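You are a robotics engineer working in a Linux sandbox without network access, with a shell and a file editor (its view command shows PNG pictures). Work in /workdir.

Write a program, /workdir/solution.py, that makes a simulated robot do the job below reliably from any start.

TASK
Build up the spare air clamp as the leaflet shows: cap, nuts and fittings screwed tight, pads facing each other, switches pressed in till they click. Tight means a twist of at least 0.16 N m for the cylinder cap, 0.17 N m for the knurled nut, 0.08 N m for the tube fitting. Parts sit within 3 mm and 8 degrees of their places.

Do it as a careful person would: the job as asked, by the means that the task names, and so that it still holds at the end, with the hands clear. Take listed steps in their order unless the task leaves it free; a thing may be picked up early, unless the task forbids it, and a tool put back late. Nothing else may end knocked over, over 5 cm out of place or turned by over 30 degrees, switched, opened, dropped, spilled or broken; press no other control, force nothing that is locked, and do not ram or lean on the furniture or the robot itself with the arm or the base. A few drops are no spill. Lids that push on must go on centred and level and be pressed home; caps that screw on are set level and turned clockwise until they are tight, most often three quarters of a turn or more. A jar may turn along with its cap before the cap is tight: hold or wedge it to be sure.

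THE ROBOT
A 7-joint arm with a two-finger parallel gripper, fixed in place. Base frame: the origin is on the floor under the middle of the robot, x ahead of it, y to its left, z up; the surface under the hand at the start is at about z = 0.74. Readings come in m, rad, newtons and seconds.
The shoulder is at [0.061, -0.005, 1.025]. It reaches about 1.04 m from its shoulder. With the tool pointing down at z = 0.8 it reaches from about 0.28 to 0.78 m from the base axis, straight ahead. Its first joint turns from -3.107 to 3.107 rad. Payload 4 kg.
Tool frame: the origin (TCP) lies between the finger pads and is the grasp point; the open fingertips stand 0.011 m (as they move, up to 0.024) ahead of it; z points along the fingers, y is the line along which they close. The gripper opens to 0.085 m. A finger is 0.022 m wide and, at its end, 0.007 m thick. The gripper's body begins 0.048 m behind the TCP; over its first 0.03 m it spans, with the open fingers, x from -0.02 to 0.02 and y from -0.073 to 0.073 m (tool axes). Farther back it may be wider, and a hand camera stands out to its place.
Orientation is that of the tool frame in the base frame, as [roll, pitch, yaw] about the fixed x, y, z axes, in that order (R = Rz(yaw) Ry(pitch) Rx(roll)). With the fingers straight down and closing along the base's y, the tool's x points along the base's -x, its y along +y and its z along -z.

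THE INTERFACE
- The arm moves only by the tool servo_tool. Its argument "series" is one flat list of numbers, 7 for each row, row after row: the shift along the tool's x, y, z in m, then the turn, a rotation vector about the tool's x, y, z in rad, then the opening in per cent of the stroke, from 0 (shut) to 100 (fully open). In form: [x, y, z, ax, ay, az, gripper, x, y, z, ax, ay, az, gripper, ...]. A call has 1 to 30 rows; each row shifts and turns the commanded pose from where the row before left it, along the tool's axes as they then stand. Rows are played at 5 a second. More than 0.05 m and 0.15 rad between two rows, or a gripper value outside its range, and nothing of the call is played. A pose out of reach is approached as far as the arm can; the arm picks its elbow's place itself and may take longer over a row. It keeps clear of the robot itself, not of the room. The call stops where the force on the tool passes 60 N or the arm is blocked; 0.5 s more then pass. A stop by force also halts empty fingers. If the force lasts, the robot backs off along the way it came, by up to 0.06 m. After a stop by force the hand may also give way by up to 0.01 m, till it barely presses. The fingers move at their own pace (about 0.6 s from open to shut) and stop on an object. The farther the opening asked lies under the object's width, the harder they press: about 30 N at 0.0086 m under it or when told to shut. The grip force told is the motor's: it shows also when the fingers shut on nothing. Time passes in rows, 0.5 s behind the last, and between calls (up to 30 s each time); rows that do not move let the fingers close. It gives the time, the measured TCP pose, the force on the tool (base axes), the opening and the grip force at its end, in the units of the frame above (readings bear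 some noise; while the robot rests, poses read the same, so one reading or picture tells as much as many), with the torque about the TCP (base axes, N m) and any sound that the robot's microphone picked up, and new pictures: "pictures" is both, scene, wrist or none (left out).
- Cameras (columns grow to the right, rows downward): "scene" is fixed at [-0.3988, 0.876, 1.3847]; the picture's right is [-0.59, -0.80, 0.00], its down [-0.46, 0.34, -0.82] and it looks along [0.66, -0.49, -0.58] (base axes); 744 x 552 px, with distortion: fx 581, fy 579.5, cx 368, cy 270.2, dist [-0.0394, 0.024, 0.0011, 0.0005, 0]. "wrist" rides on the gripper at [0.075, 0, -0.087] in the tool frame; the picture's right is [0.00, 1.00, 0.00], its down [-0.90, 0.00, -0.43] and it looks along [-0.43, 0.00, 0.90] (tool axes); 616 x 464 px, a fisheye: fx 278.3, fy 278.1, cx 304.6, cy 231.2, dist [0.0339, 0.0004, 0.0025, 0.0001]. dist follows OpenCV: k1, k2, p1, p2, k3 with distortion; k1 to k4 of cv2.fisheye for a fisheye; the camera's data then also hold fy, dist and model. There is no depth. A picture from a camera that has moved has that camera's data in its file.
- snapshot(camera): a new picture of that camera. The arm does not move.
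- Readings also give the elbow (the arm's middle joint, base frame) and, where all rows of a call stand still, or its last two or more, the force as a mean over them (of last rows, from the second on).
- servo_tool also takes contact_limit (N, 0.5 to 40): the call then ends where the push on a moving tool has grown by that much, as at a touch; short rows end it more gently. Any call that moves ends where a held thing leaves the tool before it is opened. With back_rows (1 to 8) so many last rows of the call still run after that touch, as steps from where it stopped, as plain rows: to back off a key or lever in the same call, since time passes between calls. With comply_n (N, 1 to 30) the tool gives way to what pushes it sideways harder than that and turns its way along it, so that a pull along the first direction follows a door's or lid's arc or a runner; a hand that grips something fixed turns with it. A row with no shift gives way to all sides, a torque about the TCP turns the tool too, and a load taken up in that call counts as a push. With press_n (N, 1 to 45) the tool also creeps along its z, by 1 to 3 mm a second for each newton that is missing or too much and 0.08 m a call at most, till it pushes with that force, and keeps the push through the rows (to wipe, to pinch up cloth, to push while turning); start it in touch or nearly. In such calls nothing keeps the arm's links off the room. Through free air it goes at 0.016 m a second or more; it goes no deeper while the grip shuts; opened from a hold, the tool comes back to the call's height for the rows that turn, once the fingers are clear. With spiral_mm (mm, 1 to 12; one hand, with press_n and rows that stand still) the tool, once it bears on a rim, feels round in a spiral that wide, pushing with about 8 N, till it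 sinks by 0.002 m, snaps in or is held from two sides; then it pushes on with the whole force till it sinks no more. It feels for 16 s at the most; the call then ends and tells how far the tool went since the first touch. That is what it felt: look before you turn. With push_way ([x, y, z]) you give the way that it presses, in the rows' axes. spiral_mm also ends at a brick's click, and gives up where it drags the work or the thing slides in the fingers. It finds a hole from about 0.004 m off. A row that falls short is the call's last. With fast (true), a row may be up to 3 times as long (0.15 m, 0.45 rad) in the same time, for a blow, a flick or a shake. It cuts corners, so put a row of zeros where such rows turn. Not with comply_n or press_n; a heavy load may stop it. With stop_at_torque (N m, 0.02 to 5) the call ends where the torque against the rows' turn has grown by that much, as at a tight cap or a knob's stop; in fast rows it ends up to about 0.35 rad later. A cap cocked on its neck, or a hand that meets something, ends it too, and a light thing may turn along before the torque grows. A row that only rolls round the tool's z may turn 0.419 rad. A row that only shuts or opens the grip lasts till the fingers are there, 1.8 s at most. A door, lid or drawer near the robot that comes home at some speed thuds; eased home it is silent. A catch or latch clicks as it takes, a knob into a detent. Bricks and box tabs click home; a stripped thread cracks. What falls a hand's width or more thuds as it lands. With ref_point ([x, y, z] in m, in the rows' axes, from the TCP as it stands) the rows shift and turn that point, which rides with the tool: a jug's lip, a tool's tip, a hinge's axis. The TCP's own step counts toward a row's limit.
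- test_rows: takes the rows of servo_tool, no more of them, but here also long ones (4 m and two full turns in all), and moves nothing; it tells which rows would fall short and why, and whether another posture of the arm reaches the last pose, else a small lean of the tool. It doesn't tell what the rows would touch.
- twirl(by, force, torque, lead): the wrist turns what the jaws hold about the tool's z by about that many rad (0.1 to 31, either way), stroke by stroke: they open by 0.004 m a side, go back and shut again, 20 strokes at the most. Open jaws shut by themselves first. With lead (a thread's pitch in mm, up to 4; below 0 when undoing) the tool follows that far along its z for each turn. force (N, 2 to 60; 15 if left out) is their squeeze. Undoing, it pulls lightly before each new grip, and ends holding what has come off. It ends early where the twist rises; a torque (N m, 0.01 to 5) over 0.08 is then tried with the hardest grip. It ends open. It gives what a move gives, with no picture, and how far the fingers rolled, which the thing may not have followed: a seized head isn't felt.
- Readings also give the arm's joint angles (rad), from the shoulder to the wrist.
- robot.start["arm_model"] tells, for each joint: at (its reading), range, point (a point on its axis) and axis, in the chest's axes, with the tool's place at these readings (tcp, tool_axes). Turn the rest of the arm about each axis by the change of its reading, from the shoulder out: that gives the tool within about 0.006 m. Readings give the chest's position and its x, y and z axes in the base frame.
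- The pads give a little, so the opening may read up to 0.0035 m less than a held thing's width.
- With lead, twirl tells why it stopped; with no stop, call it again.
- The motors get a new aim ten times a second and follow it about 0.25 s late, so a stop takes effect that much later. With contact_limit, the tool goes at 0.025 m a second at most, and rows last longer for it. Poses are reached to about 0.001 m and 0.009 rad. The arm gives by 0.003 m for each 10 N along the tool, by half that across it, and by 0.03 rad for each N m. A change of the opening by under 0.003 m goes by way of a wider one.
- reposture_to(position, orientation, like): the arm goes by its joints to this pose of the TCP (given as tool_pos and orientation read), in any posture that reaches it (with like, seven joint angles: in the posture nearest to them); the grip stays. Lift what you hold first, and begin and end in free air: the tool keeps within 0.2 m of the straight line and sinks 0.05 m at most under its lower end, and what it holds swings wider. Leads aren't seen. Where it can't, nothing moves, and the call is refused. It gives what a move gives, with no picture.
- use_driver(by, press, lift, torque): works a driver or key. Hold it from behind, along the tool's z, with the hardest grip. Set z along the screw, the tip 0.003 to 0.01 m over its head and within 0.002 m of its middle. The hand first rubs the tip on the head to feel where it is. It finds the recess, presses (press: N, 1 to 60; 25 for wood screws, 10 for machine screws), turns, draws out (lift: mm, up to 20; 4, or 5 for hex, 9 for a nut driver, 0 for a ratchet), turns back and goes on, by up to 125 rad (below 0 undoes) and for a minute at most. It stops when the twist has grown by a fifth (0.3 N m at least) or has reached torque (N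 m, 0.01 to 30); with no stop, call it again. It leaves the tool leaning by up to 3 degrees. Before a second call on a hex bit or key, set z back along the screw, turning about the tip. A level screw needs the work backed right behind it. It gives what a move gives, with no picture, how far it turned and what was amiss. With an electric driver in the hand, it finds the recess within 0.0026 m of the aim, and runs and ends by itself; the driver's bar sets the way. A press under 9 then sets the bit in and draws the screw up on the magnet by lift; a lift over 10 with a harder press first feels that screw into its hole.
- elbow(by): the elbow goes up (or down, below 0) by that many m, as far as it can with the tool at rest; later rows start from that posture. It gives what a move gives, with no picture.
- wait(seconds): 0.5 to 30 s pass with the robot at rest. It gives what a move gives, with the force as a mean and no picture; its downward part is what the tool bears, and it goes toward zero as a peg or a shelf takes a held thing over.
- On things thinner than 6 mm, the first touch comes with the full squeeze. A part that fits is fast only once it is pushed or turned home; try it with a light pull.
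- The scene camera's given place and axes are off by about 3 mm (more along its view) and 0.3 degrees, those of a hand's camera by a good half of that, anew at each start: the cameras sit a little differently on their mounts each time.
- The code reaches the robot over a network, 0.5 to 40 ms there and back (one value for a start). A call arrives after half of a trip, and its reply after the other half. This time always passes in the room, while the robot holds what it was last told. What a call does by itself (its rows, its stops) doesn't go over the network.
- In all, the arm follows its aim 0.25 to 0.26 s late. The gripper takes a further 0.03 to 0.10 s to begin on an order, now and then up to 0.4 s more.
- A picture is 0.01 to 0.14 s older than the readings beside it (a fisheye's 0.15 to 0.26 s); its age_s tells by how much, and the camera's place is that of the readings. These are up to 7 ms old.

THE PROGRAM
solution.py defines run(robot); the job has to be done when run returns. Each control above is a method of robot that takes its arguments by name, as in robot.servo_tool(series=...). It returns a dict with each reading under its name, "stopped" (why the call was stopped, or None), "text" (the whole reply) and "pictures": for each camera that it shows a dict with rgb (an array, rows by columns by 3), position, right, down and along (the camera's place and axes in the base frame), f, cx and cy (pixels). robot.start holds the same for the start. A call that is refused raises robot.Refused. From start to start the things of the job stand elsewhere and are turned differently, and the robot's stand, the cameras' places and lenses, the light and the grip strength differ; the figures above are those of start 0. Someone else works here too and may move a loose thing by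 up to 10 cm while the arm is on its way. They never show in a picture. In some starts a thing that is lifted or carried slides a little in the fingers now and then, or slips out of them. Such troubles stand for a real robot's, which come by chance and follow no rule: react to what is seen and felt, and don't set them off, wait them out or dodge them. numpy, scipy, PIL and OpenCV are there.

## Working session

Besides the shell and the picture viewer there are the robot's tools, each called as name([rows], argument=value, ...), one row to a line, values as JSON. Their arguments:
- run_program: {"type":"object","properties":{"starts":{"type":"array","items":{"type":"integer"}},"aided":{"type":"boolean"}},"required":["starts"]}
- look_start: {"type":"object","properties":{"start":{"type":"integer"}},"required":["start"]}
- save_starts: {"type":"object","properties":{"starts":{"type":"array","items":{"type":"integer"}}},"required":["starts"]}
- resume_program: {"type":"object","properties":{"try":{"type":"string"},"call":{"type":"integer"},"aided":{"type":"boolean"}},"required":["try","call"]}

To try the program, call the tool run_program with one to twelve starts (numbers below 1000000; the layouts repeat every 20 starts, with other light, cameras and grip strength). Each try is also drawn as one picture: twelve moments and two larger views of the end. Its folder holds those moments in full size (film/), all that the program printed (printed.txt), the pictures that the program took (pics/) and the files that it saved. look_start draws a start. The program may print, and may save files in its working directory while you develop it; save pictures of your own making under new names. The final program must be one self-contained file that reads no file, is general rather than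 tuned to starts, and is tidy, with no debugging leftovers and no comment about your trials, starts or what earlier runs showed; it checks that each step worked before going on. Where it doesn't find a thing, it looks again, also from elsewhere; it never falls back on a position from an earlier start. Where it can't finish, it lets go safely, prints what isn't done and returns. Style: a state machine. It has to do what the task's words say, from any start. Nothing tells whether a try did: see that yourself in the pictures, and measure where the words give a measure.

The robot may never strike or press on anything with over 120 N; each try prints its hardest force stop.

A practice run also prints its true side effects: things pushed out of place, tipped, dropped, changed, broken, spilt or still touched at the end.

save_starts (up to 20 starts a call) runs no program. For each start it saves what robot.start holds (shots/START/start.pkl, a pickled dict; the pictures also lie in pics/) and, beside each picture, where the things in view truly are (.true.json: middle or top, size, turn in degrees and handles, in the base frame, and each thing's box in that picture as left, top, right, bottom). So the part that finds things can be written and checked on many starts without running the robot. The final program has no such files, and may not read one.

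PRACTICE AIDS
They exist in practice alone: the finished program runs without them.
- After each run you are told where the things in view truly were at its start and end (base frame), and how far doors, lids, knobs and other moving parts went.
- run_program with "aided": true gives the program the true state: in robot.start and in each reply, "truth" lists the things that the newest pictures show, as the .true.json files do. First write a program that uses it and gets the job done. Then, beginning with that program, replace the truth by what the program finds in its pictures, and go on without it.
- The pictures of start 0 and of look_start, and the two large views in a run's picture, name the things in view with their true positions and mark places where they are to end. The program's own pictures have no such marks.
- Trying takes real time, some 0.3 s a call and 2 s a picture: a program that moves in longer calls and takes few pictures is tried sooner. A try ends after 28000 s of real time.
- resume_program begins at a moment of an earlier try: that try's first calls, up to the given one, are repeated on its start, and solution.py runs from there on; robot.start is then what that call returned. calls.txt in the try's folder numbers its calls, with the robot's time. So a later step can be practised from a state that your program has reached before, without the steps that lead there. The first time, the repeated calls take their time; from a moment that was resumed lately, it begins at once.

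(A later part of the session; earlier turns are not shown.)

```bash
cd /workdir; cat src/p0_core.py src/p1_things.py
```

```text
"""Builds up the spare air clamp: finds the parts with the cameras and fits them in the leaflet's order."""
from collections import Counter, namedtuple
from copy import copy
from dataclasses import dataclass, replace
from enum import Enum, auto
from functools import cached_property, lru_cache
from itertools import islice, product

import cv2
import numpy as np
from scipy.spatial.transform import Rotation

cv2.setNumThreads(1)
MM = 1e-3
DEG = np.pi / 180
AHEAD, LEFT, UP = np.eye(3)
TABLE = 0.74


# ---------------------------------------------------------------- poses

def turn(vector):
    return cv2.Rodrigues(np.asarray(vector, float))[0]


def turn_of(matrix):
    return Rotation.from_matrix(matrix).as_rotvec()


def swing(a, b):
    """The shortest turn that takes direction a to direction b."""
    axis = np.cross(a, b)
    sine = np.linalg.norm(axis)
    return (axis / sine if sine > 1e-9 else LEFT) * np.arctan2(sine, np.dot(a, b))


def pose(position=(0, 0, 0), axes=None):
    T = np.eye(4)
    T[:3, 3] = position
    if axes is not None:
        T[:3, :3] = axes
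    return T


def flat(x, y, z, yaw=0.0):
    return pose((x, y, z), turn(UP * yaw))


def inverse(T):
    return pose(-T[:3, :3].T @ T[:3, 3], T[:3, :3].T)


def apply(T, points):
    return np.asarray(points, float) @ T[:3, :3].T + T[:3, 3]


def shifted(T, by):
    return pose(T[:3, 3] + by, T[:3, :3])


def turned(T, vector, about):
    R = turn(vector)
    return pose(about + R @ (T[:3, 3] - about), R @ T[:3, :3])


def yaw_of(T):
    return np.arctan2(T[1, 0], T[0, 0])


def wrap(angle):
    return (angle + np.pi) % (2 * np.pi) - np.pi


def length(v):
    return np.linalg.norm(v, axis=-1)


def unit(v):
    return v / (length(v)[..., None] + 1e-12)


def ramp(value, low, high):
    """-1 up to low, 1 from high on."""
    return np.clip(2 * (value - low) / (high - low) - 1, -1, 1)


# ---------------------------------------------------------------- shapes

class Shape:
    """A rigid thing made of boxes and upright rods, given in mm.

    boxes: (x0, x1, y0, y1, z0, z1, edge radius, colour); rods: (x, y, radius, z0, z1, colour);
    rings (x, y, radius, z, facing) and frames (x0, x1, y0, y1, z, facing) are the rims of holes.
    """

    def __init__(self, boxes=(), rods=(), rings=(), frames=(), step=1.5):
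        self.boxes = np.array([b[:6] for b in boxes], float).reshape(-1, 3, 2) * MM
        self.rods = np.array([r[:5] for r in rods], float).reshape(-1, 5) * MM
        self.boxes.sort(axis=2)
        self.colours = [solid[-1] for solid in (*boxes, *rods)]
        self.step = step * MM
        curves, hulls = [], []
        for box, (*_, bevel, _) in zip(self.boxes, boxes):
            corners = np.stack(np.meshgrid(*box, indexing='ij'), -1).reshape(8, 3)
            hulls.append(corners)
            for a, b in [(corners[i], corners[i | bit]) for i in range(8) for bit in (1, 2, 4) if not i & bit]:
                curves.append(self.line(a, b, outward=np.sign(a - box.mean(1)) * (a == b), bevel=bevel * MM))
        for x, y, radius, z0, z1 in self.rods:
            curves += [self.circle(x, y, radius, z) for z in (z0, z1)]
            hulls.append(np.vstack([self.circle(x, y, radius, z, count=20)[:, :3] for z in (z0, z1)]))
        for *size, facing in rings:
            curves.append(self.circle(*np.array(size) * MM, facing))
        for *size, facing in frames:
            x0, x1, y0, y1, z = np.array(size) * MM
            corners = np.array([(x0, y0, z), (x1, y0, z), (x1, y1, z), (x0, y1, z)])
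            curves += [self.line(corners[i - 1], corners[i], facing) for i in range(4)]
        self.curves = np.vstack(curves)
        self.corners = np.vstack(hulls)
        self.owners = np.concatenate([np.full(len(hull), i) for i, hull in enumerate(hulls)])
        self.centres = np.array([hull.mean(0) for hull in hulls])
        self.wires = np.vstack([self.corners, self.curves[::max(1, round(3 / step)), :3]])
        self.middle = (self.corners.min(0) + self.corners.max(0)) / 2
        self.radius = length(self.corners - self.middle).max()

    def line(self, a, b, facing=0, outward=(0, 0, 0), bevel=0.0):
        """Rows of point, tangent, outward way, edge radius and facing along a straight edge."""
        count = max(1, int(length(b - a) / self.step))
        at = (np.arange(count)[:, None] + 1.0) / (count + 1)
        return np.hstack([a + at * (b - a), np.tile([*unit(b - a), *outward, bevel, facing], (count, 1))])

    def circle(self, x, y, radius, z, facing=0, count=None):
        count = count or max(16, int(2 * np.pi * radius / self.step))
        angle = np.arange(count) * 2 * np.pi / count
        c, s, o = np.cos(angle), np.sin(angle), np.zeros(count)
        return np.stack([x + radius * c, y + radius * s, z + o, -s, c, o, o, o, o, o, facing + o], 1)

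    def outline(self, eye):
        """Points on the edges as seen from eye, their tangents, and how far each can be relied on (0 if hidden)."""
        curves = [self.curves]
        for x, y, radius, z0, z1 in self.rods:
            dx, dy = eye[0] - x, eye[1] - y
            spread = np.arccos(min(1.0, radius / max(np.hypot(dx, dy), 1e-6)))
            for angle in np.arctan2(dy, dx) + np.array([-spread, spread]):
                foot = np.array([x + radius * np.cos(angle), y + radius * np.sin(angle), z0])
                curves.append(self.line(foot, foot + UP * (z1 - z0)))
        points, tangents, outward, bevel, facing = np.hsplit(np.vstack(curves), (3, 6, 9, 10))
        rays = unit(eye - points)
        seen = (facing[:, 0] == 0) | (facing[:, 0] * rays[:, 2] > 0.3)
        seen &= (np.abs((rays * tangents).sum(1)) < 0.95) & ~self.hides(points, eye)
        crease = ((outward * rays) > 0).sum(1, keepdims=True) == 2
        across = unit(np.cross(tangents, rays))
        bulge = np.where(crease, unit(outward), across * np.sign((across * outward).sum(1, keepdims=True)))
        trust = np.where(crease, 1 / (1 + (bevel / (0.6 * MM)) ** 2), 1)[:, 0] * np.where(facing[:, 0], 2, 1)
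        return points + bevel * (bulge - outward), tangents, seen * trust

    def hides(self, points, eye, grow=-0.04 * MM):
        """Which of the points lie behind the shape as seen from eye."""
        way = eye - points + 1e-9
        hidden = np.zeros(len(points), bool)
        for box in self.boxes:
            a, b = (box[:, 0] - grow - points) / way, (box[:, 1] + grow - points) / way
            hidden |= np.maximum(np.minimum(a, b).max(1), 0) < np.minimum(np.maximum(a, b).min(1), 1)
        for x, y, radius, z0, z1 in self.rods:
            off = points[:, :2] - (x, y)
            square = (way[:, :2] ** 2).sum(1)
            mid = -(off * way[:, :2]).sum(1) / square
            half = np.sqrt(np.maximum(mid ** 2 - ((off ** 2).sum(1) - (radius + grow) ** 2) / square, 0))
            a, b = (z0 - grow - points[:, 2]) / way[:, 2], (z1 + grow - points[:, 2]) / way[:, 2]
            enter = np.maximum(np.maximum(np.minimum(a, b), mid - half), 0)
            hidden |= enter < np.minimum(np.minimum(np.maximum(a, b), mid + half), 1)
        return hidden

    def distance(self, points, limit):
        """The least distance of the points from the shape, up to limit."""
        low, high = self.corners.min(0) - limit, self.corners.max(0) + limit
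        points = points[((points > low) & (points < high)).all(1)]
        if len(points) == 0:
            return limit
        gaps = [np.maximum(box[:, 0] - points, points - box[:, 1]) for box in self.boxes]
        gaps += [np.stack([np.hypot(points[:, 0] - x, points[:, 1] - y) - radius,
                           np.maximum(z0 - points[:, 2], points[:, 2] - z1)], 1) for x, y, radius, z0, z1 in self.rods]
        return min(limit, *(length(np.maximum(gap, 0)).min() for gap in gaps))


@dataclass(eq=False)
class Body:
    """A shape at a pose."""
    shape: Shape
    pose: np.ndarray

    @property
    def middle(self):
        return apply(self.pose, self.shape.middle)

    @property
    def bottom(self):
        return apply(self.pose, self.shape.corners)[:, 2].min()

    def overlap(self, others):
        """The share of its edges that lie well inside of other bodies or under the table."""
        points = apply(self.pose, self.shape.wires)
        inside = points[:, 2] < TABLE - 2 * MM
        for other in others:
            local = apply(inverse(other.pose), points)
            inside |= other.shape.hides(local, local + 1e-6, -2 * MM)
        return inside.mean()

    def gap(self, others, limit=15 * MM):
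        """The least distance to the other bodies, up to limit."""
        for other in others:
            if length(self.middle - other.middle) < self.shape.radius + other.shape.radius + limit:
                T = inverse(self.pose) @ other.pose
                limit = self.shape.distance(apply(T, other.shape.wires), limit)
                limit = other.shape.distance(apply(inverse(T), self.shape.wires), max(limit, 1e-6))
        return limit


# ---------------------------------------------------------------- the things of the job

SIDES = (1, -1)
POSE_DOWN = np.diag([-1.0, 1.0, -1.0])


def fingertip(width):
    """How far the fingertips stand ahead of the TCP at this opening."""
    return np.interp(width / MM, (0, 26, 40, 51, 70, 85), (23.9, 23.7, 22.5, 20.8, 16.3, 10.9)) * MM


@lru_cache(None)
def hand_shape(width_mm):
    half, tip = width_mm / 2, fingertip(width_mm * MM) / MM
    boxes = [(-21, 21, -63 - half / 3.5, 63 + half / 3.5, -110, -48, 0, ''),
             (-20, 20, -49 - half * 0.62, 49 + half * 0.62, -48, tip - 55, 0, ''),
             (62, 100, -16, 16, -128, -77, 0, ''), (25, 78, -54, 54, -185, -125, 0, ''),
             (-62, -30, -22, 22, -130, -85, 0, '')]
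    for s in SIDES:
        boxes += [(-11, 11, s * half, s * (half + 7.5), tip - 38, tip, 0, ''),
                  (-11, 11, s * (half + 7.5), s * (half + 15), tip - 38, tip - 6, 0, ''),
                  (-19.5, 19.5, s * half, s * (half + 16), tip - 56, tip - 38, 0, ''),
                  (-14, 14, s * (half + 15), s * (half + 35), tip - 56, tip - 36, 0, '')]
    rods = [(0, 0, 42, z - 55, z, '') for z in range(-80, -330, -55)]
    return Shape(boxes, rods, step=6)


def hand(tool, width):
    return Body(hand_shape(round(width / MM)), tool)


def headroom(tool, width):
    """How far the hand is over the table. All of it but the fingers counts as lower than it is."""
    corners = hand_shape(round(width / MM)).corners
    return (apply(tool, corners)[:, 2] - 8 * MM * (corners[:, 2] < -30 * MM)).min() - TABLE


@dataclass
class Grip:
    """A way to hold a part: the point between the pads, the best way for the tool's y, and the width there.

    edges tells where on the pads the point may lie: 0 is their middle, 1 and -1 are their corners.
    """
    point: tuple
    axis: np.ndarray
    width: float
    edges: tuple = (0, 1, -1)

    def __post_init__(self):
        self.point, self.width = np.array(self.point) * MM, self.width * MM


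@dataclass
class Thread:
    turns: float
    lead: float
    tight: float


@dataclass(eq=False)
class Kind:
    """A sort of thing. Lengths are in mm.

    rests: the directions that can face down on the table, the proper one first.
    grips: the first is the one to fit it with. spins: in how many turns about its upright axis it looks the same.
    seats: (x, y, yaw) of its places on the clamp. Its foot first meets the clamp at the height rim,
    slides down to home, give or take slack, and ends at seated. push is the force for sliding it in.
    sure: how well its edges and colours must show for it to count as seen in its place.
    slant: how many degrees off level it may be let go.
    """
    name: str
    colour: str
    shape: Shape
    rests: tuple = (-UP,)
    grips: tuple = ()
    spins: int = 1
    seats: tuple = ()
    rim: float = 0
    home: float = 0
    slack: float = 0
    seated: float = 0
    push: float = 8
    sure: float = 0.4
    slant: float = 0
    thread: Thread = None

    @property
    def round(self):
        return self.spins > 2

    def resting(self, down, x=0.0, y=0.0, yaw=0.0):
        """Its pose with this direction on the table and its middle over (x, y)."""
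        T = pose(axes=turn(UP * yaw) @ turn(swing(down, -UP)))
        middle = apply(T, self.shape.middle)
        return shifted(T, (x - middle[0], y - middle[1], TABLE - Body(self.shape, T).bottom))


CLAMP = Kind('clamp body', 'grey', Shape(
    boxes=[(-81, 54.5, -104, 104, 0, 8, 1, 'grey'), (-30, 30, -91.2, 91.2, 8, 48, 1, 'grey'),
           (-75.3, -30, -50.8, 50.8, 8, 30, 1, 'grey'), (30, 48, -34, 34, 8, 40, 1, 'grey')],
    rods=[(0, 0, 19.1, 48, 56, 'grey')] + [(0, s * 78, 2.85, 48, 70, 'grey') for s in SIDES]
    + [(0, s * 56, 2.4, 48, 59, 'grey') for s in SIDES],
    rings=[(0, 0, 16, 56, 1)] + [(-62.2, s * 32, 5, 30, 1) for s in SIDES],
    frames=[(34.8, 42.8, s * 14, s * 24, 40, 1) for s in SIDES], step=2))
RACK = Kind('switch rack', 'white', Shape(boxes=[(-14, 14, -80, 80, 0, 12, 0.5, 'white')], step=2), spins=2)
RACK_FLOOR = 3 * MM
LEAFLET = Shape(boxes=[(0, 150, -218, 218, 0, 332, 0, 'white')], step=8)
LEAFLET_LEAN = 36 * DEG

PISTON = Kind(
    'piston', 'brass', Shape(rods=[(0, 0, 15.5, 0, 14, 'brass'), (0, 0, 6, 14, 50, 'steel')], step=1),
    rests=(-UP, unit(AHEAD + 0.264 * UP)),
    grips=(Grip((0, 0, 40), LEFT, 12), Grip((0, 0, 9), LEFT, 30.5), Grip((0, 0, 28), LEFT, 12), Grip((0, 0, 25), UP, 50)),
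    spins=24, seats=((0, 0, 0),), rim=56, home=26, slack=8, seated=26, sure=0.05, slant=15)
SPRING = Kind(
    'spring', 'wire', Shape(rods=[(0, 0, 8.8, 0, 15, 'wire')], rings=[(0, 0, 7.1, 15, 1)], step=1),
    rests=(-UP, AHEAD), grips=(Grip((0, 0, 11), LEFT, 17.5), Grip((0, 0, 7.5), UP, 15)),
    spins=24, seats=((0, 0, 0),), rim=76, home=57, slack=3, seated=40, push=4, sure=0.78)
COILS = Shape(rods=[(0, 0, 8.8, 0, 15, 'wire')], step=1,
              rings=[(0, 0, 7.1, 15, 1), (0, 0, 7.1, 0, -1)] + [(0, 0, 8.8, z, 0) for z in (3, 6, 9, 12)])
CAP = Kind(
    'cylinder cap', 'blue',
    Shape(rods=[(0, 0, 23, 0, 14, 'blue')], rings=[(0, 0, 6.55, 14, 1), (0, 0, 19.3, 0, -1)], step=1),
    rests=(-UP, UP, AHEAD), grips=(Grip((0, 0, 10), LEFT, 45.5), Grip((0, 0, 7), LEFT, 45.5), Grip((0, 0, 7), UP, 14)),
    spins=24, seats=((0, 0, 0),), rim=68, home=52.5, slack=2, seated=48, push=10, thread=Thread(3, 1.5, 0.16))
JAW = Kind(
    'jaw', 'grey',
    Shape(boxes=[(-28, 28, -20, 20, 0, 8, 0.5, 'grey'), (-28.3, -17.3, -13, 13, 8, 22, 0.4, 'grey'),
                 (-21.2, -17.3, -13, 13, 22, 54, 0.4, 'grey')]
          + [(-28.3, -21.2, s * 8.85, s * 13, 22, 54, 0.3, 'grey') for s in SIDES]
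          + [(-28.3, -25.7, s * 4.6, s * 8.85, 22, 54, 0.3, 'grey') for s in SIDES],
          rings=[(x, 0, r, z, facing) for x, r in ((16, 3.5), (-6, 3)) for z, facing in ((8, 1), (0, -1))], step=1),
    rests=(-UP, LEFT, -LEFT, -AHEAD, unit(AHEAD + UP)),
    grips=(Grip((-22.8, 0, 40), -LEFT, 26), Grip((-22.8, 0, 40), AHEAD, 11), Grip((-22.8, 0, 28), LEFT, 26),
           Grip((-10, 0, 5), LEFT, 40), Grip((8, 0, 4), UP, 8)),
    seats=((0, 62, 90), (0, -62, -90)), rim=70, home=48, slack=5, seated=48, push=4, sure=0.8, slant=35)
NUT = Kind(
    'knurled nut', 'brass',
    Shape(rods=[(0, 0, 6.7, 0, 4.3, 'brass'), (0, 0, 11.9, 4.3, 14, 'brass')],
          rings=[(0, 0, 3.2, 14, 1), (0, 0, 3.2, 0, -1)], step=1),
    rests=(-UP, UP, AHEAD), grips=(Grip((0, 0, 10), LEFT, 23.5), Grip((0, 0, 7), LEFT, 23.5), Grip((0, 0, 7), UP, 14)),
    spins=24, seats=((0, 78, 0), (0, -78, 0)), rim=70, home=62, slack=3, seated=56, push=6, thread=Thread(6, 1.0, 0.17))
PAD = Kind(
    'grip pad', 'brass',
    Shape(boxes=[(1, 6, -20, 20, 0, 38, 0.3, 'brass'), (-2.35, 1, -4, 4, 0, 30, 0.1, 'brass'),
                 (-6, -2.35, -7.8, 7.8, 0, 30, 0.2, 'brass')], step=1),
    rests=(-UP, AHEAD, -AHEAD),
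    grips=(Grip((3.5, 0, 26), LEFT, 40), Grip((0, 0, 22), AHEAD, 12), Grip((2.5, 0, 22), LEFT, 40), Grip((2.5, 0, 19), UP, 38)),
    seats=((0, 34.4, -90), (0, -34.4, 90)), rim=102, home=70, slack=6, seated=70, sure=0.3)
FITTING = Kind(
    'tube fitting', 'blue',
    Shape(rods=[(0, 0, 4.5, 0, 7, 'brass'), (0, 0, 8.2, 7, 24.3, 'steel'), (0, 0, 7.2, 24.3, 30, 'blue')],
          rings=[(0, 0, 3, 30, 1)], step=1),
    rests=(-UP, AHEAD, UP), grips=(Grip((0, 0, 18), LEFT, 16.8), Grip((0, 0, 15), UP, 30)),
    spins=24, seats=((-62.2, 32, 0), (-62.2, -32, 0)), rim=30, home=26, slack=1.8, seated=23, push=6, sure=0.6,
    thread=Thread(3, 1.0, 0.08))
SWITCH = Kind(
    'reed switch', 'black',
    Shape(boxes=[(-3.4, 3.4, -4.45, 4.45, 0, 32.2, 0.2, 'black'), (-2.15, 2.15, -3.2, 3.2, 32.2, 33, 0, 'red')], step=1),
    rests=(-UP, AHEAD, LEFT),
    grips=(Grip((0, 0, 28.5), -LEFT, 9, (-1,)), Grip((0, 0, 22), AHEAD, 7), Grip((0, 0, 22), LEFT, 9),
           Grip((0, 0, 16.5), UP, 33, (0, 1, -1, 1.4, -1.4))),
    spins=2, seats=((38.8, 19, 0), (38.8, -19, 0)), rim=40, home=26, slack=1, seated=26, sure=0.25)
PARTS = (PISTON, SPRING, CAP, JAW, NUT, PAD, FITTING, SWITCH)


@dataclass(eq=False)
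class Thing(Body):
    kind: Kind = None
    score: float = 0.0

    @classmethod
    def of(cls, kind, T, score=0.0):
        return cls(kind.shape, T, kind, score)

    @property
    def down(self):
        return -self.pose[2, :3]

    @property
    def upright(self):
        return self.pose[2, 2] > 0.9999

    @property
    def settled(self):
        """The thing, tipped over its lowest corner into the nearest of its ways to rest."""
        down = max(self.kind.rests, key=lambda rest: rest @ self.down)
        corners = apply(self.pose, self.shape.corners)
        tipped = turned(self.pose, swing(self.pose[:3, :3] @ down, -UP), corners[corners[:, 2].argmin()])
        return Thing.of(self.kind, shifted(tipped, UP * (TABLE - Body(self.shape, tipped).bottom)), self.score)
```

```bash
cd /workdir; cat src/p2_view.py
```

```text
# ---------------------------------------------------------------- pictures

def place_of(picture):
    axes = np.stack([picture['right'], picture['down'], picture['along']], 1)
    return pose(picture['position'], Rotation.from_matrix(axes).as_matrix())


class View:
    """A picture with its camera's pose (place). The hand, if it is in the picture, is left out.

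    before is an earlier view from the same place, if there is one.
    """

    def __init__(self, picture, place, own_hand=None):
        self.rgb = np.asarray(picture['rgb'], np.float32)
        self.place, self.before = place, None
        self.focal = np.array([picture['f'], picture.get('fy', picture['f'])])
        self.centre = np.array([picture['cx'], picture['cy']])
        self.dist = np.asarray(picture.get('dist', np.zeros(5)), float)
        self.fisheye = picture.get('model') == 'fisheye'
        self.usable = np.zeros(self.rgb.shape[:2], np.uint8)
        self.usable[3:-3, 3:-3] = 1
        if self.fisheye:
            rows, columns = np.indices(self.usable.shape)
            self.usable[np.hypot(columns - self.centre[0], rows - self.centre[1]) > 1.08 * self.focal[0]] = 0
        if own_hand:
            self.leave_out(own_hand)

    @property
    def eye(self):
        return self.place[:3, 3]

    @cached_property
    def grain(self):
        """For each pixel, the way across its edges or stripes at twice its angle, and as long as that way is clear."""
        light = np.log(self.rgb.mean(2) + 8)
        x, y = cv2.Scharr(light, -1, 1, 0) / 32, cv2.Scharr(light, -1, 0, 1) / 32
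        sums = cv2.GaussianBlur(np.dstack([x * x - y * y, 2 * x * y, x * x + y * y]), (0, 0), 1)
        return sums[..., :2] / (sums[..., 2:] + 0.02 ** 2)

    def corrected(self, mount):
        view = copy(self)
        view.place = self.place @ mount
        return view

    def against(self, earlier):
        """The view, paired with the one of these that was taken from the same place."""
        view = copy(self)
        view.before = next((old for old in earlier if length(old.eye - self.eye) < 6 * MM), None)
        return view

    def leave_out(self, body):
        """Marks the pixels that the boxes of the body cover."""
        covered = np.zeros_like(self.usable)
        for box in body.shape.boxes:
            points = np.stack(np.meshgrid(*np.linspace(box[:, 0], box[:, 1], 4).T), -1).reshape(-1, 3)
            local = apply(inverse(self.place) @ body.pose, points)
            if local[:, 2].min() > 0 and box[0, 0] < 0 < box[0, 1]:
                cv2.fillConvexPoly(covered, cv2.convexHull(np.round(self.lens(local)).astype(np.int32)), 1)
        self.usable[cv2.dilate(covered, np.ones((3, 3), np.uint8)) > 0] = 0

    def lens(self, local):
        x, y, z = local[..., 0], local[..., 1], local[..., 2]
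        k = self.dist
        if self.fisheye:
            r = np.hypot(x, y) + 1e-12
            t = np.arctan2(r, z)
            t2 = t * t
            scale = t * (1 + t2 * (k[0] + t2 * (k[1] + t2 * (k[2] + t2 * k[3])))) / r
            return np.stack([x * scale, y * scale], -1) * self.focal + self.centre
        z = np.maximum(z, 1e-3)
        x, y = np.clip(x / z, -2, 2), np.clip(y / z, -2, 2)
        r2 = np.minimum(x * x + y * y, 2.0)
        scale = 1 + r2 * (k[0] + r2 * (k[1] + r2 * k[4]))
        return np.stack([x * scale + 2 * k[2] * x * y + k[3] * (r2 + 2 * x * x),
                         y * scale + 2 * k[3] * x * y + k[2] * (r2 + 2 * y * y)], -1) * self.focal + self.centre

    def project(self, points):
        return self.lens((points - self.eye) @ self.place[:3, :3])

    def sample(self, image, pixels):
        pixels = pixels.astype(np.float32)
        return cv2.remap(image, pixels[..., 0], pixels[..., 1], cv2.INTER_LINEAR)

    def shows(self, points):
        return self.sample(self.usable, self.project(points)[None])[0] > 0

    def edges(self, pixels, normals, reach):
        """For each pixel, how far along its normal the nearest clear edge lies, and that edge's strength."""
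        steps = np.arange(-np.ceil(reach * 2) - 3, np.ceil(reach * 2) + 4) / 2
        line = pixels[:, None] + steps[None, :, None] * normals[:, None]
        side = normals[:, None, ::-1] * (1, -1)
        profile = sum(self.sample(self.rgb, line + k * side) for k in (-0.9, 0, 0.9)) / 3
        profile = (profile[:, :-2] + 2 * profile[:, 1:-1] + profile[:, 2:]) / 4
        slope = length(profile[:, 2:] - profile[:, :-2])
        before, here, after = slope[:, :-2], slope[:, 1:-1], slope[:, 2:]
        peak = (here >= before) & (here > after)
        best = np.argmax(peak * np.sqrt(here) * np.exp(-0.5 * (steps[3:-3] / (0.7 * reach)) ** 2), 1)
        before, here, after, peak = (a[np.arange(len(best)), best] for a in (before, here, after, peak))
        fine = 0.25 * (before - after) / np.minimum(before - 2 * here + after, -1e-6)
        return steps[3:-3][best] + np.clip(fine, -0.25, 0.25), here * peak

    def match(self, shape, T, reach, cover):
        """Pairs the shape's visible edges with the picture's: points, normals, places along these, weights."""
        if not self.shows(apply(T, shape.corners)).any():
            return None
        points, tangents, trust = shape.outline(apply(inverse(T), self.eye))
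        world = apply(T, points)
        keep = (trust > 0) & self.shows(world)
        ray = unit(apply(T, shape.middle) - self.eye)
        for other in cover:
            if length(np.cross(other.middle - self.eye, ray)) < shape.radius + other.shape.radius:
                back = inverse(other.pose)
                keep[keep] = ~other.shape.hides(apply(back, world[keep]), apply(back, self.eye))
        if keep.sum() < 8:
            return None
        pixels = self.project(world[keep])
        normals = unit(self.project(world[keep] + 1e-4 * tangents[keep] @ T[:3, :3].T) - pixels)[:, ::-1] * (1, -1)
        offset, strength = self.edges(pixels, normals, reach)
        weight = np.clip((strength - 3) / 12, 0, 1) * trust[keep]
        return points[keep], normals, (pixels * normals).sum(1) + offset, weight, trust[keep]


def adjust(views, shape, model, spread, reaches, cover=()):
    """Fits the numbers q of model(q) -> (pose of the shape, correction of the camera) to the edges in the views.

    spread tells how far each number is expected from 0, reaches how far edges are sought in each round, in pixels.
    Returns q and the share of the edges that were found.
    """
    spread = np.asarray(spread, float)
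    q = np.zeros(len(spread))

    def misses(numbers, pairs):
        T, mount = model(numbers)
        return np.concatenate([places - (view.lens(apply(inverse(view.place @ mount) @ T, points)) * normals).sum(1)
                               for view, (points, normals, places, _, _) in pairs])

    for reach in reaches:
        T, mount = model(q)
        pairs = [(view, view.corrected(mount).match(shape, T, reach, cover)) for view in views]
        pairs = [pair for pair in pairs if pair[1]]
        if not pairs:
            return q, 0.0
        miss = misses(q, pairs)
        slopes = np.stack([(miss - misses(q + nudge, pairs)) / 1e-5 for nudge in 1e-5 * np.eye(len(q))], 1)
        weight, trust = (np.concatenate([match[i] for _, match in pairs]) for i in (3, 4))
        change = np.zeros(len(q))
        for _ in range(4):
            w = weight / (1 + ((miss - slopes @ change) / (0.3 * reach)) ** 2) ** 2
            change = np.linalg.solve(slopes.T * w @ slopes + np.diag(spread ** -2.0),
                                     slopes.T @ (w * miss) - q / spread ** 2)
        q += change
    return q, float(weight @ (np.abs(miss - slopes @ change) < 0.7) / trust.sum())


def settle(views, thing, cover=(), reaches=(4, 3, 2, 1.5, 1.2)):
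    """The thing, shifted and turned on its support to where its edges are seen, scored by the share found."""
    def model(q):
        return shifted(turned(thing.pose, UP * q[2], thing.middle), (q[0], q[1], 0)), pose()

    spin = 1e-6 if thing.kind.round and abs(thing.down[2]) > 0.99 else 0.1
    q, share = adjust(views, thing.shape, model, (5 * MM, 5 * MM, spin), reaches, cover)
    return Thing.of(thing.kind, model(q)[0], share)


def settle_in_space(views, thing, cover, reaches):
    """The thing, shifted and turned every way to where its edges are seen, scored by the share found."""
    def model(q):
        return shifted(turned(thing.pose, q[3:], thing.middle), q[:3]), pose()

    q, share = adjust(views, thing.shape, model, (5 * MM,) * 3 + (0.2,) * 3, reaches, cover)
    return Thing.of(thing.kind, model(q)[0], share)


def agreement(views, thing, cover):
    """How well the grain of the views runs along the thing's edges, or along the coils of a spring. From -1 to 1."""
    total = count = 0
    for view in views:
        if match := view.match(COILS if thing.kind is SPRING else thing.shape, thing.pose, 1, cover):
            points, normals, _, _, trust = match
            grain, (x, y) = view.sample(view.grain, view.project(apply(thing.pose, points))[None])[0], normals.T
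            total, count = total + trust @ (grain[:, 0] * (x * x - y * y) + grain[:, 1] * 2 * x * y), count + trust.sum()
    return total / max(count, 1)


def polish(views, thing, cover):
    """Settles the thing anew from poses nearby, unless nearly all of its edges are found already."""
    nudges = [flat(*(2.5 * MM * way)) for way in (AHEAD, -AHEAD, LEFT, -LEFT)]
    starts = [nudge @ thing.pose for nudge in nudges]
    if not (thing.kind.round and thing.upright):
        starts += [turned(thing.pose, UP * s * 2.5 * MM / thing.shape.radius, thing.middle) for s in SIDES]
    for T in starts:
        if thing.score > 0.7:
            break
        thing = max(thing, settle(views, Thing.of(thing.kind, T), cover, (2.5, 2, 1.5, 1.2)), key=lambda fit: fit.score)
    return thing


def in_sight(view, thing, cover):
    """Whether most of the thing is in the picture and not hidden."""
    points = apply(thing.pose, thing.shape.corners)
    seen = view.shows(points)
    for other in cover:
        back = inverse(other.pose)
        seen &= ~other.shape.hides(apply(back, points), apply(back, view.eye))
    return seen.mean() > 0.7


def locate_load(view, tool, load, cover):
    """The held thing, in the tool's frame, shifted along the pads to where its edges are seen."""
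    def model(q):
        return tool @ shifted(load.pose, AHEAD * q[0]), pose()

    q, share = adjust([view], load.shape, model, (1 * MM,), (3, 2, 1.5, 1.2), cover)
    return Thing.of(load.kind, inverse(tool) @ model(q)[0], share) if share > 0.15 else load


def locate_on_seat(view, thing, cover):
    """The thing, moved mainly up or down to where its edges are seen."""
    def model(q):
        return shifted(thing.pose, q), pose()

    spread = np.array((0.7, 0.7, 0.3) if thing.kind in (PISTON, SPRING) else (0.1, 0.1, 5)) * MM
    q, share = adjust([view], thing.shape, model, spread, (3, 2, 1.5, 1.2), cover)
    return Thing.of(thing.kind, model(q)[0], share)
```

```bash
cd /workdir; cat src/p3_find.py
```

```text
# ---------------------------------------------------------------- finding things

NEUTRAL = np.array([0.13, 0.09], np.float32)
HUES = {'brass': (-76 * DEG, 0.38), 'blue': (126 * DEG, 0.26), 'red': (-4 * DEG, 0.3)}
SEEDS = (('white', 10, 12, 0.35), ('grey', 10, 15, 0.4), ('brass', 7, 15, 0.2), ('blue', 4, 22, 0.1),
         ('black', 4, 22, 0.2), ('wire', 5, 8, 0.25))  # colour, size and height of a patch in mm, least evidence
DULL = ('grey', 'white', 'black', 'steel', 'wire')


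def tint_of(rgb):
    log = np.log(rgb + 8)
    return log[..., (0, 2)] - log[..., 1:2]


def mat_tint(view):
    """The greenest of the tints that are common in the picture."""
    tints = tint_of(cv2.GaussianBlur(view.rgb, (0, 0), 1))[(view.usable > 0) & (view.rgb[..., 1] > 50)]
    counts = cv2.GaussianBlur(np.histogram2d(*tints.T, bins=100, range=[(-0.5, 0.5)] * 2)[0], (0, 0), 1.5)
    return ((min(peaks(counts, 7, 0.1 * counts.max()), key=sum)[::-1] + 0.5) / 100 - 0.5).astype(np.float32)


class Plan:
    """A view laid out on the table around a point, with maps from -1 to 1 of the evidence for each colour."""

    def __init__(self, view, centre, half, cell):
        self.view, self.cell = view, cell
        self.origin = np.asarray(centre[:2]) - half
        rows, columns = np.indices((int(2 * half / cell),) * 2, np.float32)
        self.ground = np.dstack([self.place(np.dstack([columns, rows])), np.full(rows.shape, TABLE)])
        pixels = view.project(self.ground)
        rgb = view.sample(view.rgb, pixels)
        self.known = view.sample(view.usable, pixels) > 0
        tint = tint_of(cv2.GaussianBlur(rgb, (0, 0), 0.6)) - mat_tint(view)
        light = np.log(rgb[..., 1] + 8)
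        plain = ((length(tint) < 0.06) & self.known).astype(np.float32)
        box, usual = (int(0.1 / cell),) * 2, (light * plain).sum() / (plain.sum() + 1e-6)
        light -= (cv2.blur(light * plain, box) + 0.01 * usual) / (cv2.blur(plain, box) + 0.01)
        hue = tint - NEUTRAL
        strength, angle = length(hue), np.arctan2(hue[..., 1], hue[..., 0])
        maps = {name: ramp(strength * (np.abs(wrap(angle - at)) < 0.6), 0.45 * full, full)
                for name, (at, full) in HUES.items()}
        dull = -np.maximum.reduce(list(maps.values()))
        glare = (light > 0.2) & (tint[..., 0] > 0.07)
        maps['brass'] = np.maximum(maps['brass'], glare - 1.0)
        pale = ramp(tint @ NEUTRAL / (NEUTRAL @ NEUTRAL), 0.25, 0.7)
        other = np.maximum(pale, ramp(-light, 0.35, 0.7))
        rough = np.sqrt(cv2.GaussianBlur((light - cv2.GaussianBlur(light, (0, 0), 1.5)) ** 2, (0, 0), 1.5))
        maps['grey'] = np.minimum(other, dull)
        maps['white'] = np.minimum(pale, ramp(light, -0.5, -0.05))
        maps['black'] = np.minimum(ramp(-light, 0.35, 0.8), dull)
        maps['steel'] = 0.4 * np.maximum(other, 0)
        filled = cv2.morphologyEx(maps['grey'], cv2.MORPH_CLOSE, np.ones((round(7 * MM / cell),) * 2))
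        maps['wire'] = np.minimum(ramp(rough, 0.01, 0.04), np.maximum(filled, 0))
        self.maps = {name: np.where(self.known, value, 0).astype(np.float32) for name, value in maps.items()}
        self.mat = self.known & (other < 0) & (dull > 0) & (length(tint) < 0.12)

    def place(self, cells):
        return self.origin + cells * self.cell

    def cells(self, points):
        """Where points in space show on the plan."""
        eye = self.view.eye
        stretch = (eye[2] - TABLE) / np.maximum(eye[2] - points[..., 2:], 5 * MM)
        return (eye[:2] + (points[..., :2] - eye[:2]) * stretch - self.origin) / self.cell

    def paint(self, body, size, corner=(0, 0), fine=1):
        """The body's solids, numbered from 1, on a piece of the plan that begins at the cell corner."""
        canvas = np.zeros(np.multiply(size, fine), np.uint8)
        points = apply(body.pose, body.shape.corners)
        outlines = np.round(8 * (fine * (self.cells(points) - corner) + fine // 2)).astype(np.int32)
        for i in np.argsort(-length(apply(body.pose, body.shape.centres) - self.view.eye)):
            cv2.fillConvexPoly(canvas, cv2.convexHull(outlines[body.shape.owners == i]), int(i + 1), shift=3)
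        return canvas[fine // 2::fine, fine // 2::fine]

    def shadow(self, body, grow=0.0):
        kernel = np.ones((2 * round(grow / self.cell) + 1,) * 2, np.uint8)
        return cv2.dilate(self.paint(body, self.known.shape), kernel) > 0

    def explain(self, body):
        """Takes the body's own colours out of the evidence; others may stand in front of it or behind."""
        near, under = np.nonzero(self.shadow(body, 2.5 * MM)), np.nonzero(self.shadow(body))
        for name, evidence in self.maps.items():
            evidence[under] = np.maximum(evidence[under], 0)
            if name in (*body.shape.colours, *DULL) and not (name == 'black' and body.shape is RACK.shape):
                evidence[near] = np.minimum(evidence[near], 0)

    @cached_property
    def change(self):
        """The evidence that something has changed since the earlier view."""
        now, then = (np.log(cv2.GaussianBlur(view.sample(view.rgb, view.project(self.ground)), (0, 0), 0.6) + 8)
                     for view in (self.view, self.view.before))
        now -= np.median((now - then)[self.known], 0) if self.known.any() else 0
        change = length(now - np.clip(now, cv2.erode(then, None), cv2.dilate(then, None)))
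        return ramp(cv2.morphologyEx(change, cv2.MORPH_CLOSE, np.ones((round(7 * MM / self.cell),) * 2)), 0.02, 0.2)

    def compare(self, body):
        """In front of a body that stays as it is, only what has changed counts as a dull thing."""
        near = np.nonzero(self.shadow(body, 2.5 * MM))
        for name, evidence in self.maps.items():
            evidence[near] = np.clip(evidence[near], -0.3, np.maximum(self.change[near], -0.3) if name in DULL else 1)

    def blot(self, region):
        self.known &= ~region
        for evidence in self.maps.values():
            evidence[region] = 0

    def confine(self, outline):
        """Leaves out what lies beyond the outline, but for the bright tops of things that stand at its edge."""
        inside, behind = np.zeros((2, *self.known.shape), np.uint8)
        for region, height, margin in ((inside, 0, 3), (behind, 30 * MM, 9)):
            corners = self.cells(np.column_stack([outline, np.full(len(outline), TABLE + height)]))
            region[:] = cv2.erode(cv2.fillConvexPoly(region, np.round(corners).astype(np.int32), 1), np.ones((margin,) * 2))
        self.blot((inside | behind) == 0)
        for name in DULL:
            self.maps[name][inside == 0] = 0

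    def hottest(self, colour, size, height, mask):
        """The strongest patch of the colour within the mask: its evidence, and its place if it is at that height."""
        evidence = np.maximum(self.maps[colour], 0) * mask
        _, heat, _, at = cv2.minMaxLoc(cv2.GaussianBlur(evidence, (0, 0), size / self.cell))
        ray = self.view.eye - (*self.place(np.array(at)), TABLE)
        return heat, self.view.eye - ray * (1 - height / ray[2])

    def support(self, body, slack):
        """The evidence for the body at each shift of up to slack cells, and how much there could be."""
        corners = self.cells(apply(body.pose, body.shape.corners))
        low, high = np.floor(corners.min(0)).astype(int) - 1, np.ceil(corners.max(0)).astype(int) + 2
        total = np.zeros((2 * slack + 1,) * 2, np.float32)
        window = np.s_[low[1] - slack:high[1] + slack, low[0] - slack:high[0] + slack]
        if (low < slack).any() or (high > len(self.known) - slack).any() or not self.known[window].any():
            return total, 0
        solids = self.paint(body, (high - low)[::-1], low, 3)
        known = self.known[low[1]:high[1], low[0]:high[0]]
        most = 0
        for colour in set(body.shape.colours):
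            stencil = np.array([0] + [own == colour for own in body.shape.colours], np.float32)[solids]
            total += cv2.matchTemplate(self.maps[colour][window], stencil, cv2.TM_CCORR)
            most += stencil[known].sum() * (0.3 if colour == 'steel' else 1)
        return total, most


def slide(plans, thing, slack):
    """The thing, shifted by up to slack to where the plans hold the most evidence for it, and scored by that."""
    cell = plans[0].cell
    slack = round(slack / cell)
    _, score, _, at = cv2.minMaxLoc(sum(plan.support(thing, slack)[0] for plan in plans))
    return Thing.of(thing.kind, shifted(thing.pose, (*(np.array(at) - slack) * cell, 0)), score)


def backing(plans, thing):
    """The evidence for the thing where it is, and the most that there could be, both in square mm."""
    supports = [plan.support(thing, 0) for plan in plans]
    area = (plans[0].cell / MM) ** 2
    return area * sum(total.item() for total, _ in supports), area * sum(most for _, most in supports)


def peaks(image, apart, least):
    """The (column, row) of the local maxima over least, the highest first."""
    found = np.argwhere((image == cv2.dilate(image, np.ones((apart, apart)))) & (image > least))
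    return found[np.argsort(-image[tuple(found.T)])][:, ::-1]


def find_clamp(view):
    """The clamp body, which is the large grey thing with the mat all round it, or None."""
    plan = Plan(view, (0, 0), 1.1, 4 * MM)
    grey, mat = plan.maps['grey'], plan.mat.astype(np.float32)
    island = cv2.blur(grey, (33, 33)) + 2 * cv2.blur(mat, (91, 91))
    island[cv2.blur(grey, (33, 33)) < 0.6] = 0
    found = []
    for spot in plan.place(peaks(island, 31, 1.2)[:3]):
        guesses = [slide([plan], Thing.of(CLAMP, CLAMP.resting(-UP, *spot, yaw)), 60 * MM)
                   for yaw in np.arange(0, 360, 10) * DEG]
        found += [settle([view], guess, reaches=(8, 6, 5, 4, 3, 2, 1.5))
                  for guess in sorted(guesses, key=lambda guess: -guess.score)[:8]]
    return max((clamp for clamp in found if clamp.score > 0.3), key=lambda clamp: clamp.score, default=None)


def calibrate(views, clamp):
    """The clamp's pose and the correction of the hand camera's place, both from the clamp's edges in the views."""
    def model(q):
        return clamp.pose @ flat(q[0], q[1], 0, q[2]), pose(q[3:6], turn(q[6:]))

    guesses = [Thing.of(CLAMP, clamp.pose @ flat(x, y, 0)) for x, y in product(np.linspace(-10, 10, 5) * MM, repeat=2)]
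    clamp = max((settle(views[-1:], guess, reaches=(4, 3, 2)) for guess in guesses), key=lambda found: found.score)
    spread = (10 * MM, 10 * MM, 0.05) + (2 * MM,) * 3 + (0.004,) * 3
    q, share = adjust(views, CLAMP.shape, model, spread, (8, 6, 5, 4, 3, 2, 1.5, 1.2, 1.2))
    T, mount = model(q)
    return Thing.of(CLAMP, T, share), mount


def find_leaflet(plans, clamp):
    """The leaflet, from the straight line at which the mat ends behind the clamp, or None."""
    mat = np.any([plan.mat for plan in plans], 0).astype(np.float32)
    ahead, aside = np.meshgrid(np.arange(60, 320, 2) * MM, np.arange(-440, 440, 4) * MM)
    best, leaflet = 0.5, None
    for yaw in np.arange(-12, 13) * DEG:
        frame = clamp.pose @ flat(0, 0, 0, yaw)
        cells = plans[0].cells(apply(frame, np.dstack([ahead, aside, 0 * ahead]))).astype(np.float32)
        strip = cv2.blur(cv2.remap(mat, cells, None, cv2.INTER_LINEAR), (3, 1))
        ends = cv2.blur(np.roll(strip, 2, 1) - np.roll(strip, -2, 1), (1, 105)) - ahead
        _, score, _, (column, row) = cv2.minMaxLoc(ends[:, :-4])
        if score > best:
            foot = pose((ahead[row, column] - 2 * MM, aside[row, column], 0), turn(LEFT * LEAFLET_LEAN))
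            best, leaflet = score, Body(LEAFLET, frame @ foot)
    return leaflet


def guesses_at(plans, kind, spot, floor, rests):
    """For each of these ways to rest, the most likely poses of the kind near the spot."""
    plans = sorted(plans, key=lambda plan: length(plan.view.eye[:2] - spot) - plan.view.shows(np.array([(*spot, TABLE)]))[0])[:2]
    guesses = []
    for down in rests:
        arc = 2 * np.pi / (kind.spins if abs(down[2]) > 0.99 else 1)
        tries = [slide(plans, Thing.of(kind, shifted(kind.resting(down, *spot, yaw), UP * floor)), 24 * MM)
                 for yaw in np.arange(0, arc, min(20 * DEG, 10 * MM / kind.shape.radius))]
        scores = np.array([guess.score for guess in tries])
        tops = (scores >= np.roll(scores, 1)) & (scores >= np.roll(scores, -1)) & (scores > 0.7 * scores.max())
        guesses += [slide(plans, tries[i], 0.7 * kind.shape.radius) for i in np.flatnonzero(tops & (scores > 0))]
    return guesses


def likeness(plans, thing):
    """The share of its outline that has the right colours, and the area of that in square mm."""
    evidence, most = backing(plans, thing)
    return evidence / max(most, 0.3 * (thing.shape.radius / MM) ** 2), evidence


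def right_way_round(view, pad, cover):
    """The pad as it is or turned front to back, whichever accounts for more of its colour in the view."""
    other = settle([view], Thing.of(PAD, pad.pose @ flat(7 * MM, 0, 0, np.pi)), cover, (2.5, 2, 1.5, 1.2))
    plans = [Plan(view, pad.middle, 0.1, 1 * MM)]
    return max(pad, other, key=lambda one: backing(plans, one)[0])


def identify(plans, kinds, spot, known):
    """What stands at the spot, or None. Other ways to rest are tried unless it is plainly upright."""
    views = [plan.view for plan in plans]
    racks = [body for body in known if body.shape is RACK.shape]
    floor = RACK_FLOOR * (SWITCH in kinds and Body(SWITCH.shape, flat(*spot, TABLE)).gap(racks) < 12 * MM)
    fits = []
    for ways in (np.s_[:1], np.s_[1:]):
        rated = [(guess, *likeness(plans, guess))
                 for kind in kinds for guess in guesses_at(plans, kind, spot, floor, kind.rests[ways])]
        most = max([area for _, _, area in rated] + [area for _, _, area in fits], default=0)
        settled = [settle(views, guess, known) for guess, share, area in rated if share > 0.15 and area > 0.6 * most]
        fits += [(fit, *likeness(plans, fit)) for fit in settled]
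        best = max(fits, key=lambda fit: fit[0].score + 0.15 * fit[0].upright + 0.5 * fit[2] / most, default=None)
        if best and best[0].score > 0.6 and best[1] > 0.5:
            break
    if best is None or best[1] < 0.15:
        return None
    thing = best[0]
    if floor and thing.upright:
        thing = settle(views, Thing.of(SWITCH, flat(*thing.pose[:3, 3], yaw_of(racks[0].pose))), known)
    thing = polish(views, thing, known)
    return thing if thing.score > 0.3 else None


def find_things(plans, wanted, known):
    """Things of the wanted kinds among the known bodies, each kind as often as it is listed at the most."""
    found, cell = [], plans[0].cell
    for colour, size, height, least in SEEDS:
        kinds = [kind for kind in (RACK, *PARTS) if kind.colour == colour]
        fresh = [np.ones(plan.known.shape, np.uint8) for plan in plans]
        for _ in range(14):
            sure = [thing.kind for thing in found if thing.score > 0.55]
            if all(sure.count(kind) >= wanted.count(kind) for kind in kinds):
                break
            heat, seed = max((plan.hottest(colour, size * MM, height * MM, mask) for plan, mask in zip(plans, fresh)),
                             key=lambda spot: spot[0])
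            if heat < least:
                break
            for plan, mask in zip(plans, fresh):
                cv2.circle(mask, np.round(plan.cells(seed)).astype(int).tolist(), round((size + 8) * MM / cell), 0, -1)
            thing = identify(plans, kinds, seed[:2], [*known, *found])
            if thing:
                found.append(thing)
                for plan in plans:
                    plan.explain(thing)
    found.sort(key=lambda thing: -thing.score)
    return [thing for kind in dict.fromkeys(wanted)
            for thing in [thing for thing in found if thing.kind is kind][:wanted.count(kind)]]


def lay_out(views, centre, half, cell, mat, leaflet, known):
    """Plans of the views with all left out that lies off the mat, on the leaflet or on a known body."""
    plans = [Plan(view, centre, half, cell) for view in views]
    for plan in plans:
        plan.confine(mat)
        if leaflet:
            plan.blot(plan.shadow(leaflet, 3 * MM))
        for body in known:
            (plan.compare if plan.view.before and body.kind in (CLAMP, RACK) else plan.explain)(body)
    return plans


def mat_outline(plans, clamp, wide):
    """The corners of the green mat that the things stand on, as far as it lies within wide of the clamp's sides."""
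    mat = cv2.morphologyEx(np.any([plan.mat for plan in plans], 0).astype(np.uint8), cv2.MORPH_OPEN, np.ones((5, 5)))
    contours, _ = cv2.findContours(mat, cv2.RETR_EXTERNAL, cv2.CHAIN_APPROX_SIMPLE)
    outline = plans[0].place(cv2.convexHull(max(contours, key=cv2.contourArea))[:, 0])
    band = apply(clamp.pose, [(-1, -wide, 0), (1, -wide, 0), (1, wide, 0), (-1, wide, 0)])[:, :2]
    return cv2.intersectConvexConvex(np.float32(outline / MM), np.float32(band / MM))[1][:, 0] * MM



# ---------------------------------------------------------------- finding what has fallen

def sightings(plans, kind):
    """Points in space at which the plans agree on a new patch of the kind's colours, the likeliest first."""
    size = next(size for colour, size, *_ in SEEDS if colour == kind.colour) * MM
    first, heights = plans[0], np.arange(4, 112, 6) * MM
    votes = np.zeros((len(heights), *first.known.shape), np.float32)
    for plan in plans:
        evidence = np.max([plan.maps[colour] for colour in kind.shape.colours], 0)
        evidence = np.minimum(evidence, plan.change + 1) if plan.view.before else evidence
        heat = cv2.GaussianBlur(np.maximum(evidence, -0.2), (0, 0), 0.7 * size / plan.cell)
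        for layer, height in zip(votes, heights):
            corner, step = plan.cells(first.ground[(0, 1), (0, 1)] + UP * height)
            zoom = np.column_stack([np.diag(step - corner), corner])
            layer += cv2.warpAffine(heat, zoom, layer.shape, flags=cv2.INTER_LINEAR | cv2.WARP_INVERSE_MAP)
    return [first.ground[row, column] + UP * heights[votes[:, row, column].argmax()]
            for column, row in peaks(votes.max(0), round(50 * MM / first.cell), 0.05)]


def attitudes(kind):
    """The kind's possible axes, some 20 degrees apart."""
    rises = np.linspace(-1, 1, 100)
    downs = [turn(UP * 2.4 * i) @ (np.sqrt(1 - rise ** 2), 0, rise) for i, rise in enumerate(rises)]
    if kind.round:
        return [turn(swing(UP, down)) for down in downs]
    return [turn(swing(UP, down)) @ turn(UP * yaw) for down in downs for yaw in np.arange(0, 360 / kind.spins, 20) * DEG]


def guesses_in_space(plans, kind, point, every):
    """Poses of the kind near the point, in every so many-th attitude, those with the most evidence first."""
    reach = 0.6 * kind.shape.radius + 6 * MM
    slack = round(1.4 * reach / plans[0].cell)
    shifts = np.array(list(product(np.linspace(-reach, reach, 21), repeat=3)))
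    lookups = [tuple(np.clip(np.round(plan.cells(point + shifts) - plan.cells(point)).astype(int) + slack, 0, 2 * slack).T[::-1])
               for plan in plans]
    rated = []
    for axes in attitudes(kind)[::every]:
        body = Body(kind.shape, pose(point - axes @ kind.shape.middle, axes))
        scores = sum(plan.support(body, slack)[0][at] for plan, at in zip(plans, lookups))
        scores[shifts[:, 2] < TABLE - 3 * MM - body.bottom] = -np.inf
        rated.append(Thing.of(kind, shifted(body.pose, shifts[scores.argmax()]), scores.max()))
    return sorted(rated, key=lambda guess: -guess.score)


def levelled(views, thing, known):
    """The thing laid flat on the table in one of its ways to rest, unless it is better seen as leaning on something."""
    level = thing.settled
    if level.down @ thing.down < 0.9 or level.middle[2] < thing.middle[2] - 5 * MM:
        return thing
    level.pose[:2, 3] += (thing.middle - level.middle)[:2]
    level = polish(views, settle(views, level, known, (2.5, 2, 1.5, 1.2)), known)
    return level if level.score > (0.9 if thing.gap(known) < 4 * MM else 0.6) * thing.score else thing


def red_end_on_top(views, switch):
    """The switch as it is or turned end for end, whichever has more red about its tip."""
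    def redness(thing):
        tips = apply(thing.pose, np.array(list(product((-2, 0, 2), (-2, 0, 2), (32, 33, 34)))) * MM)
        tints = [tint_of(view.sample(view.rgb, view.project(tips)[None]))[0] for view in views]
        return sum((tint[:, 0] + np.minimum(tint[:, 1], 0)).max() for tint in tints)

    other = Thing.of(SWITCH, turned(switch.pose, np.pi * switch.pose[:3, 1], switch.middle), switch.score)
    return max(switch, other, key=redness)


def identify_in_space(plans, kind, point, known, expected=None):
    """The thing of this kind that lies near the point, in any attitude and on anything, or None.

    An expected thing is taken unless another pose suits the views clearly better.
    """
    def merit(fit):
        return fit.score + agreement(views, fit, known) + 0.4 * backing(plans, fit)[0] / most - 2 * fit.overlap(known)

    def jolted(fit, size):
        shift, spin = chance.normal(size=(2, 3))
        return Thing.of(kind, shifted(turned(fit.pose, 70 * size * spin, fit.middle), size * shift))

    plans = sorted(plans, key=lambda plan: length(plan.view.eye - point) - plan.view.shows(point[None])[0])[:7]
    views, chance = [plan.view for plan in plans[:5]], np.random.default_rng(0)
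    point = np.mean([guess.middle for guess in guesses_in_space(plans, kind, point, 7)[:5]], 0)
    guesses = guesses_in_space(plans, kind, point, 1)[:100 if kind in (SPRING, JAW, PAD) else 40]
    most = max(1, backing(plans, guesses[0])[0])
    fits = [settle_in_space(views[:3], guess, known, (7, 5, 3, 2)) for guess in guesses]
    for count, tries, size in ((8, 5, 3.5 * MM), (3, 6, 2 * MM), (1, 12, 2 * MM)):
        fits = [settle_in_space(views, jolted(fit, size * (i > 0)), known, (4, 3, 2, 1.5, 1.2))
                for fit in sorted(fits, key=merit)[-count:] for i in range(tries)]
    best = max(fits, key=merit)
    if expected and merit(expected := polish(views, settle(views, expected, known), known)) > merit(best) - 0.08:
        best = expected
    if best.score < 0.33 or likeness(plans, best)[0] < 0.1:
        return None
    best = red_end_on_top(views, best) if kind is SWITCH else best
    if best is expected:
        return best
    spin = np.arctan2(best.down[1], best.down[0]) if kind.round else np.pi * (kind.spins == 2 and sum(best.down[:2]) < 0)
    return levelled(views, Thing.of(kind, best.pose @ flat(0, 0, 0, spin), best.score), known)
```

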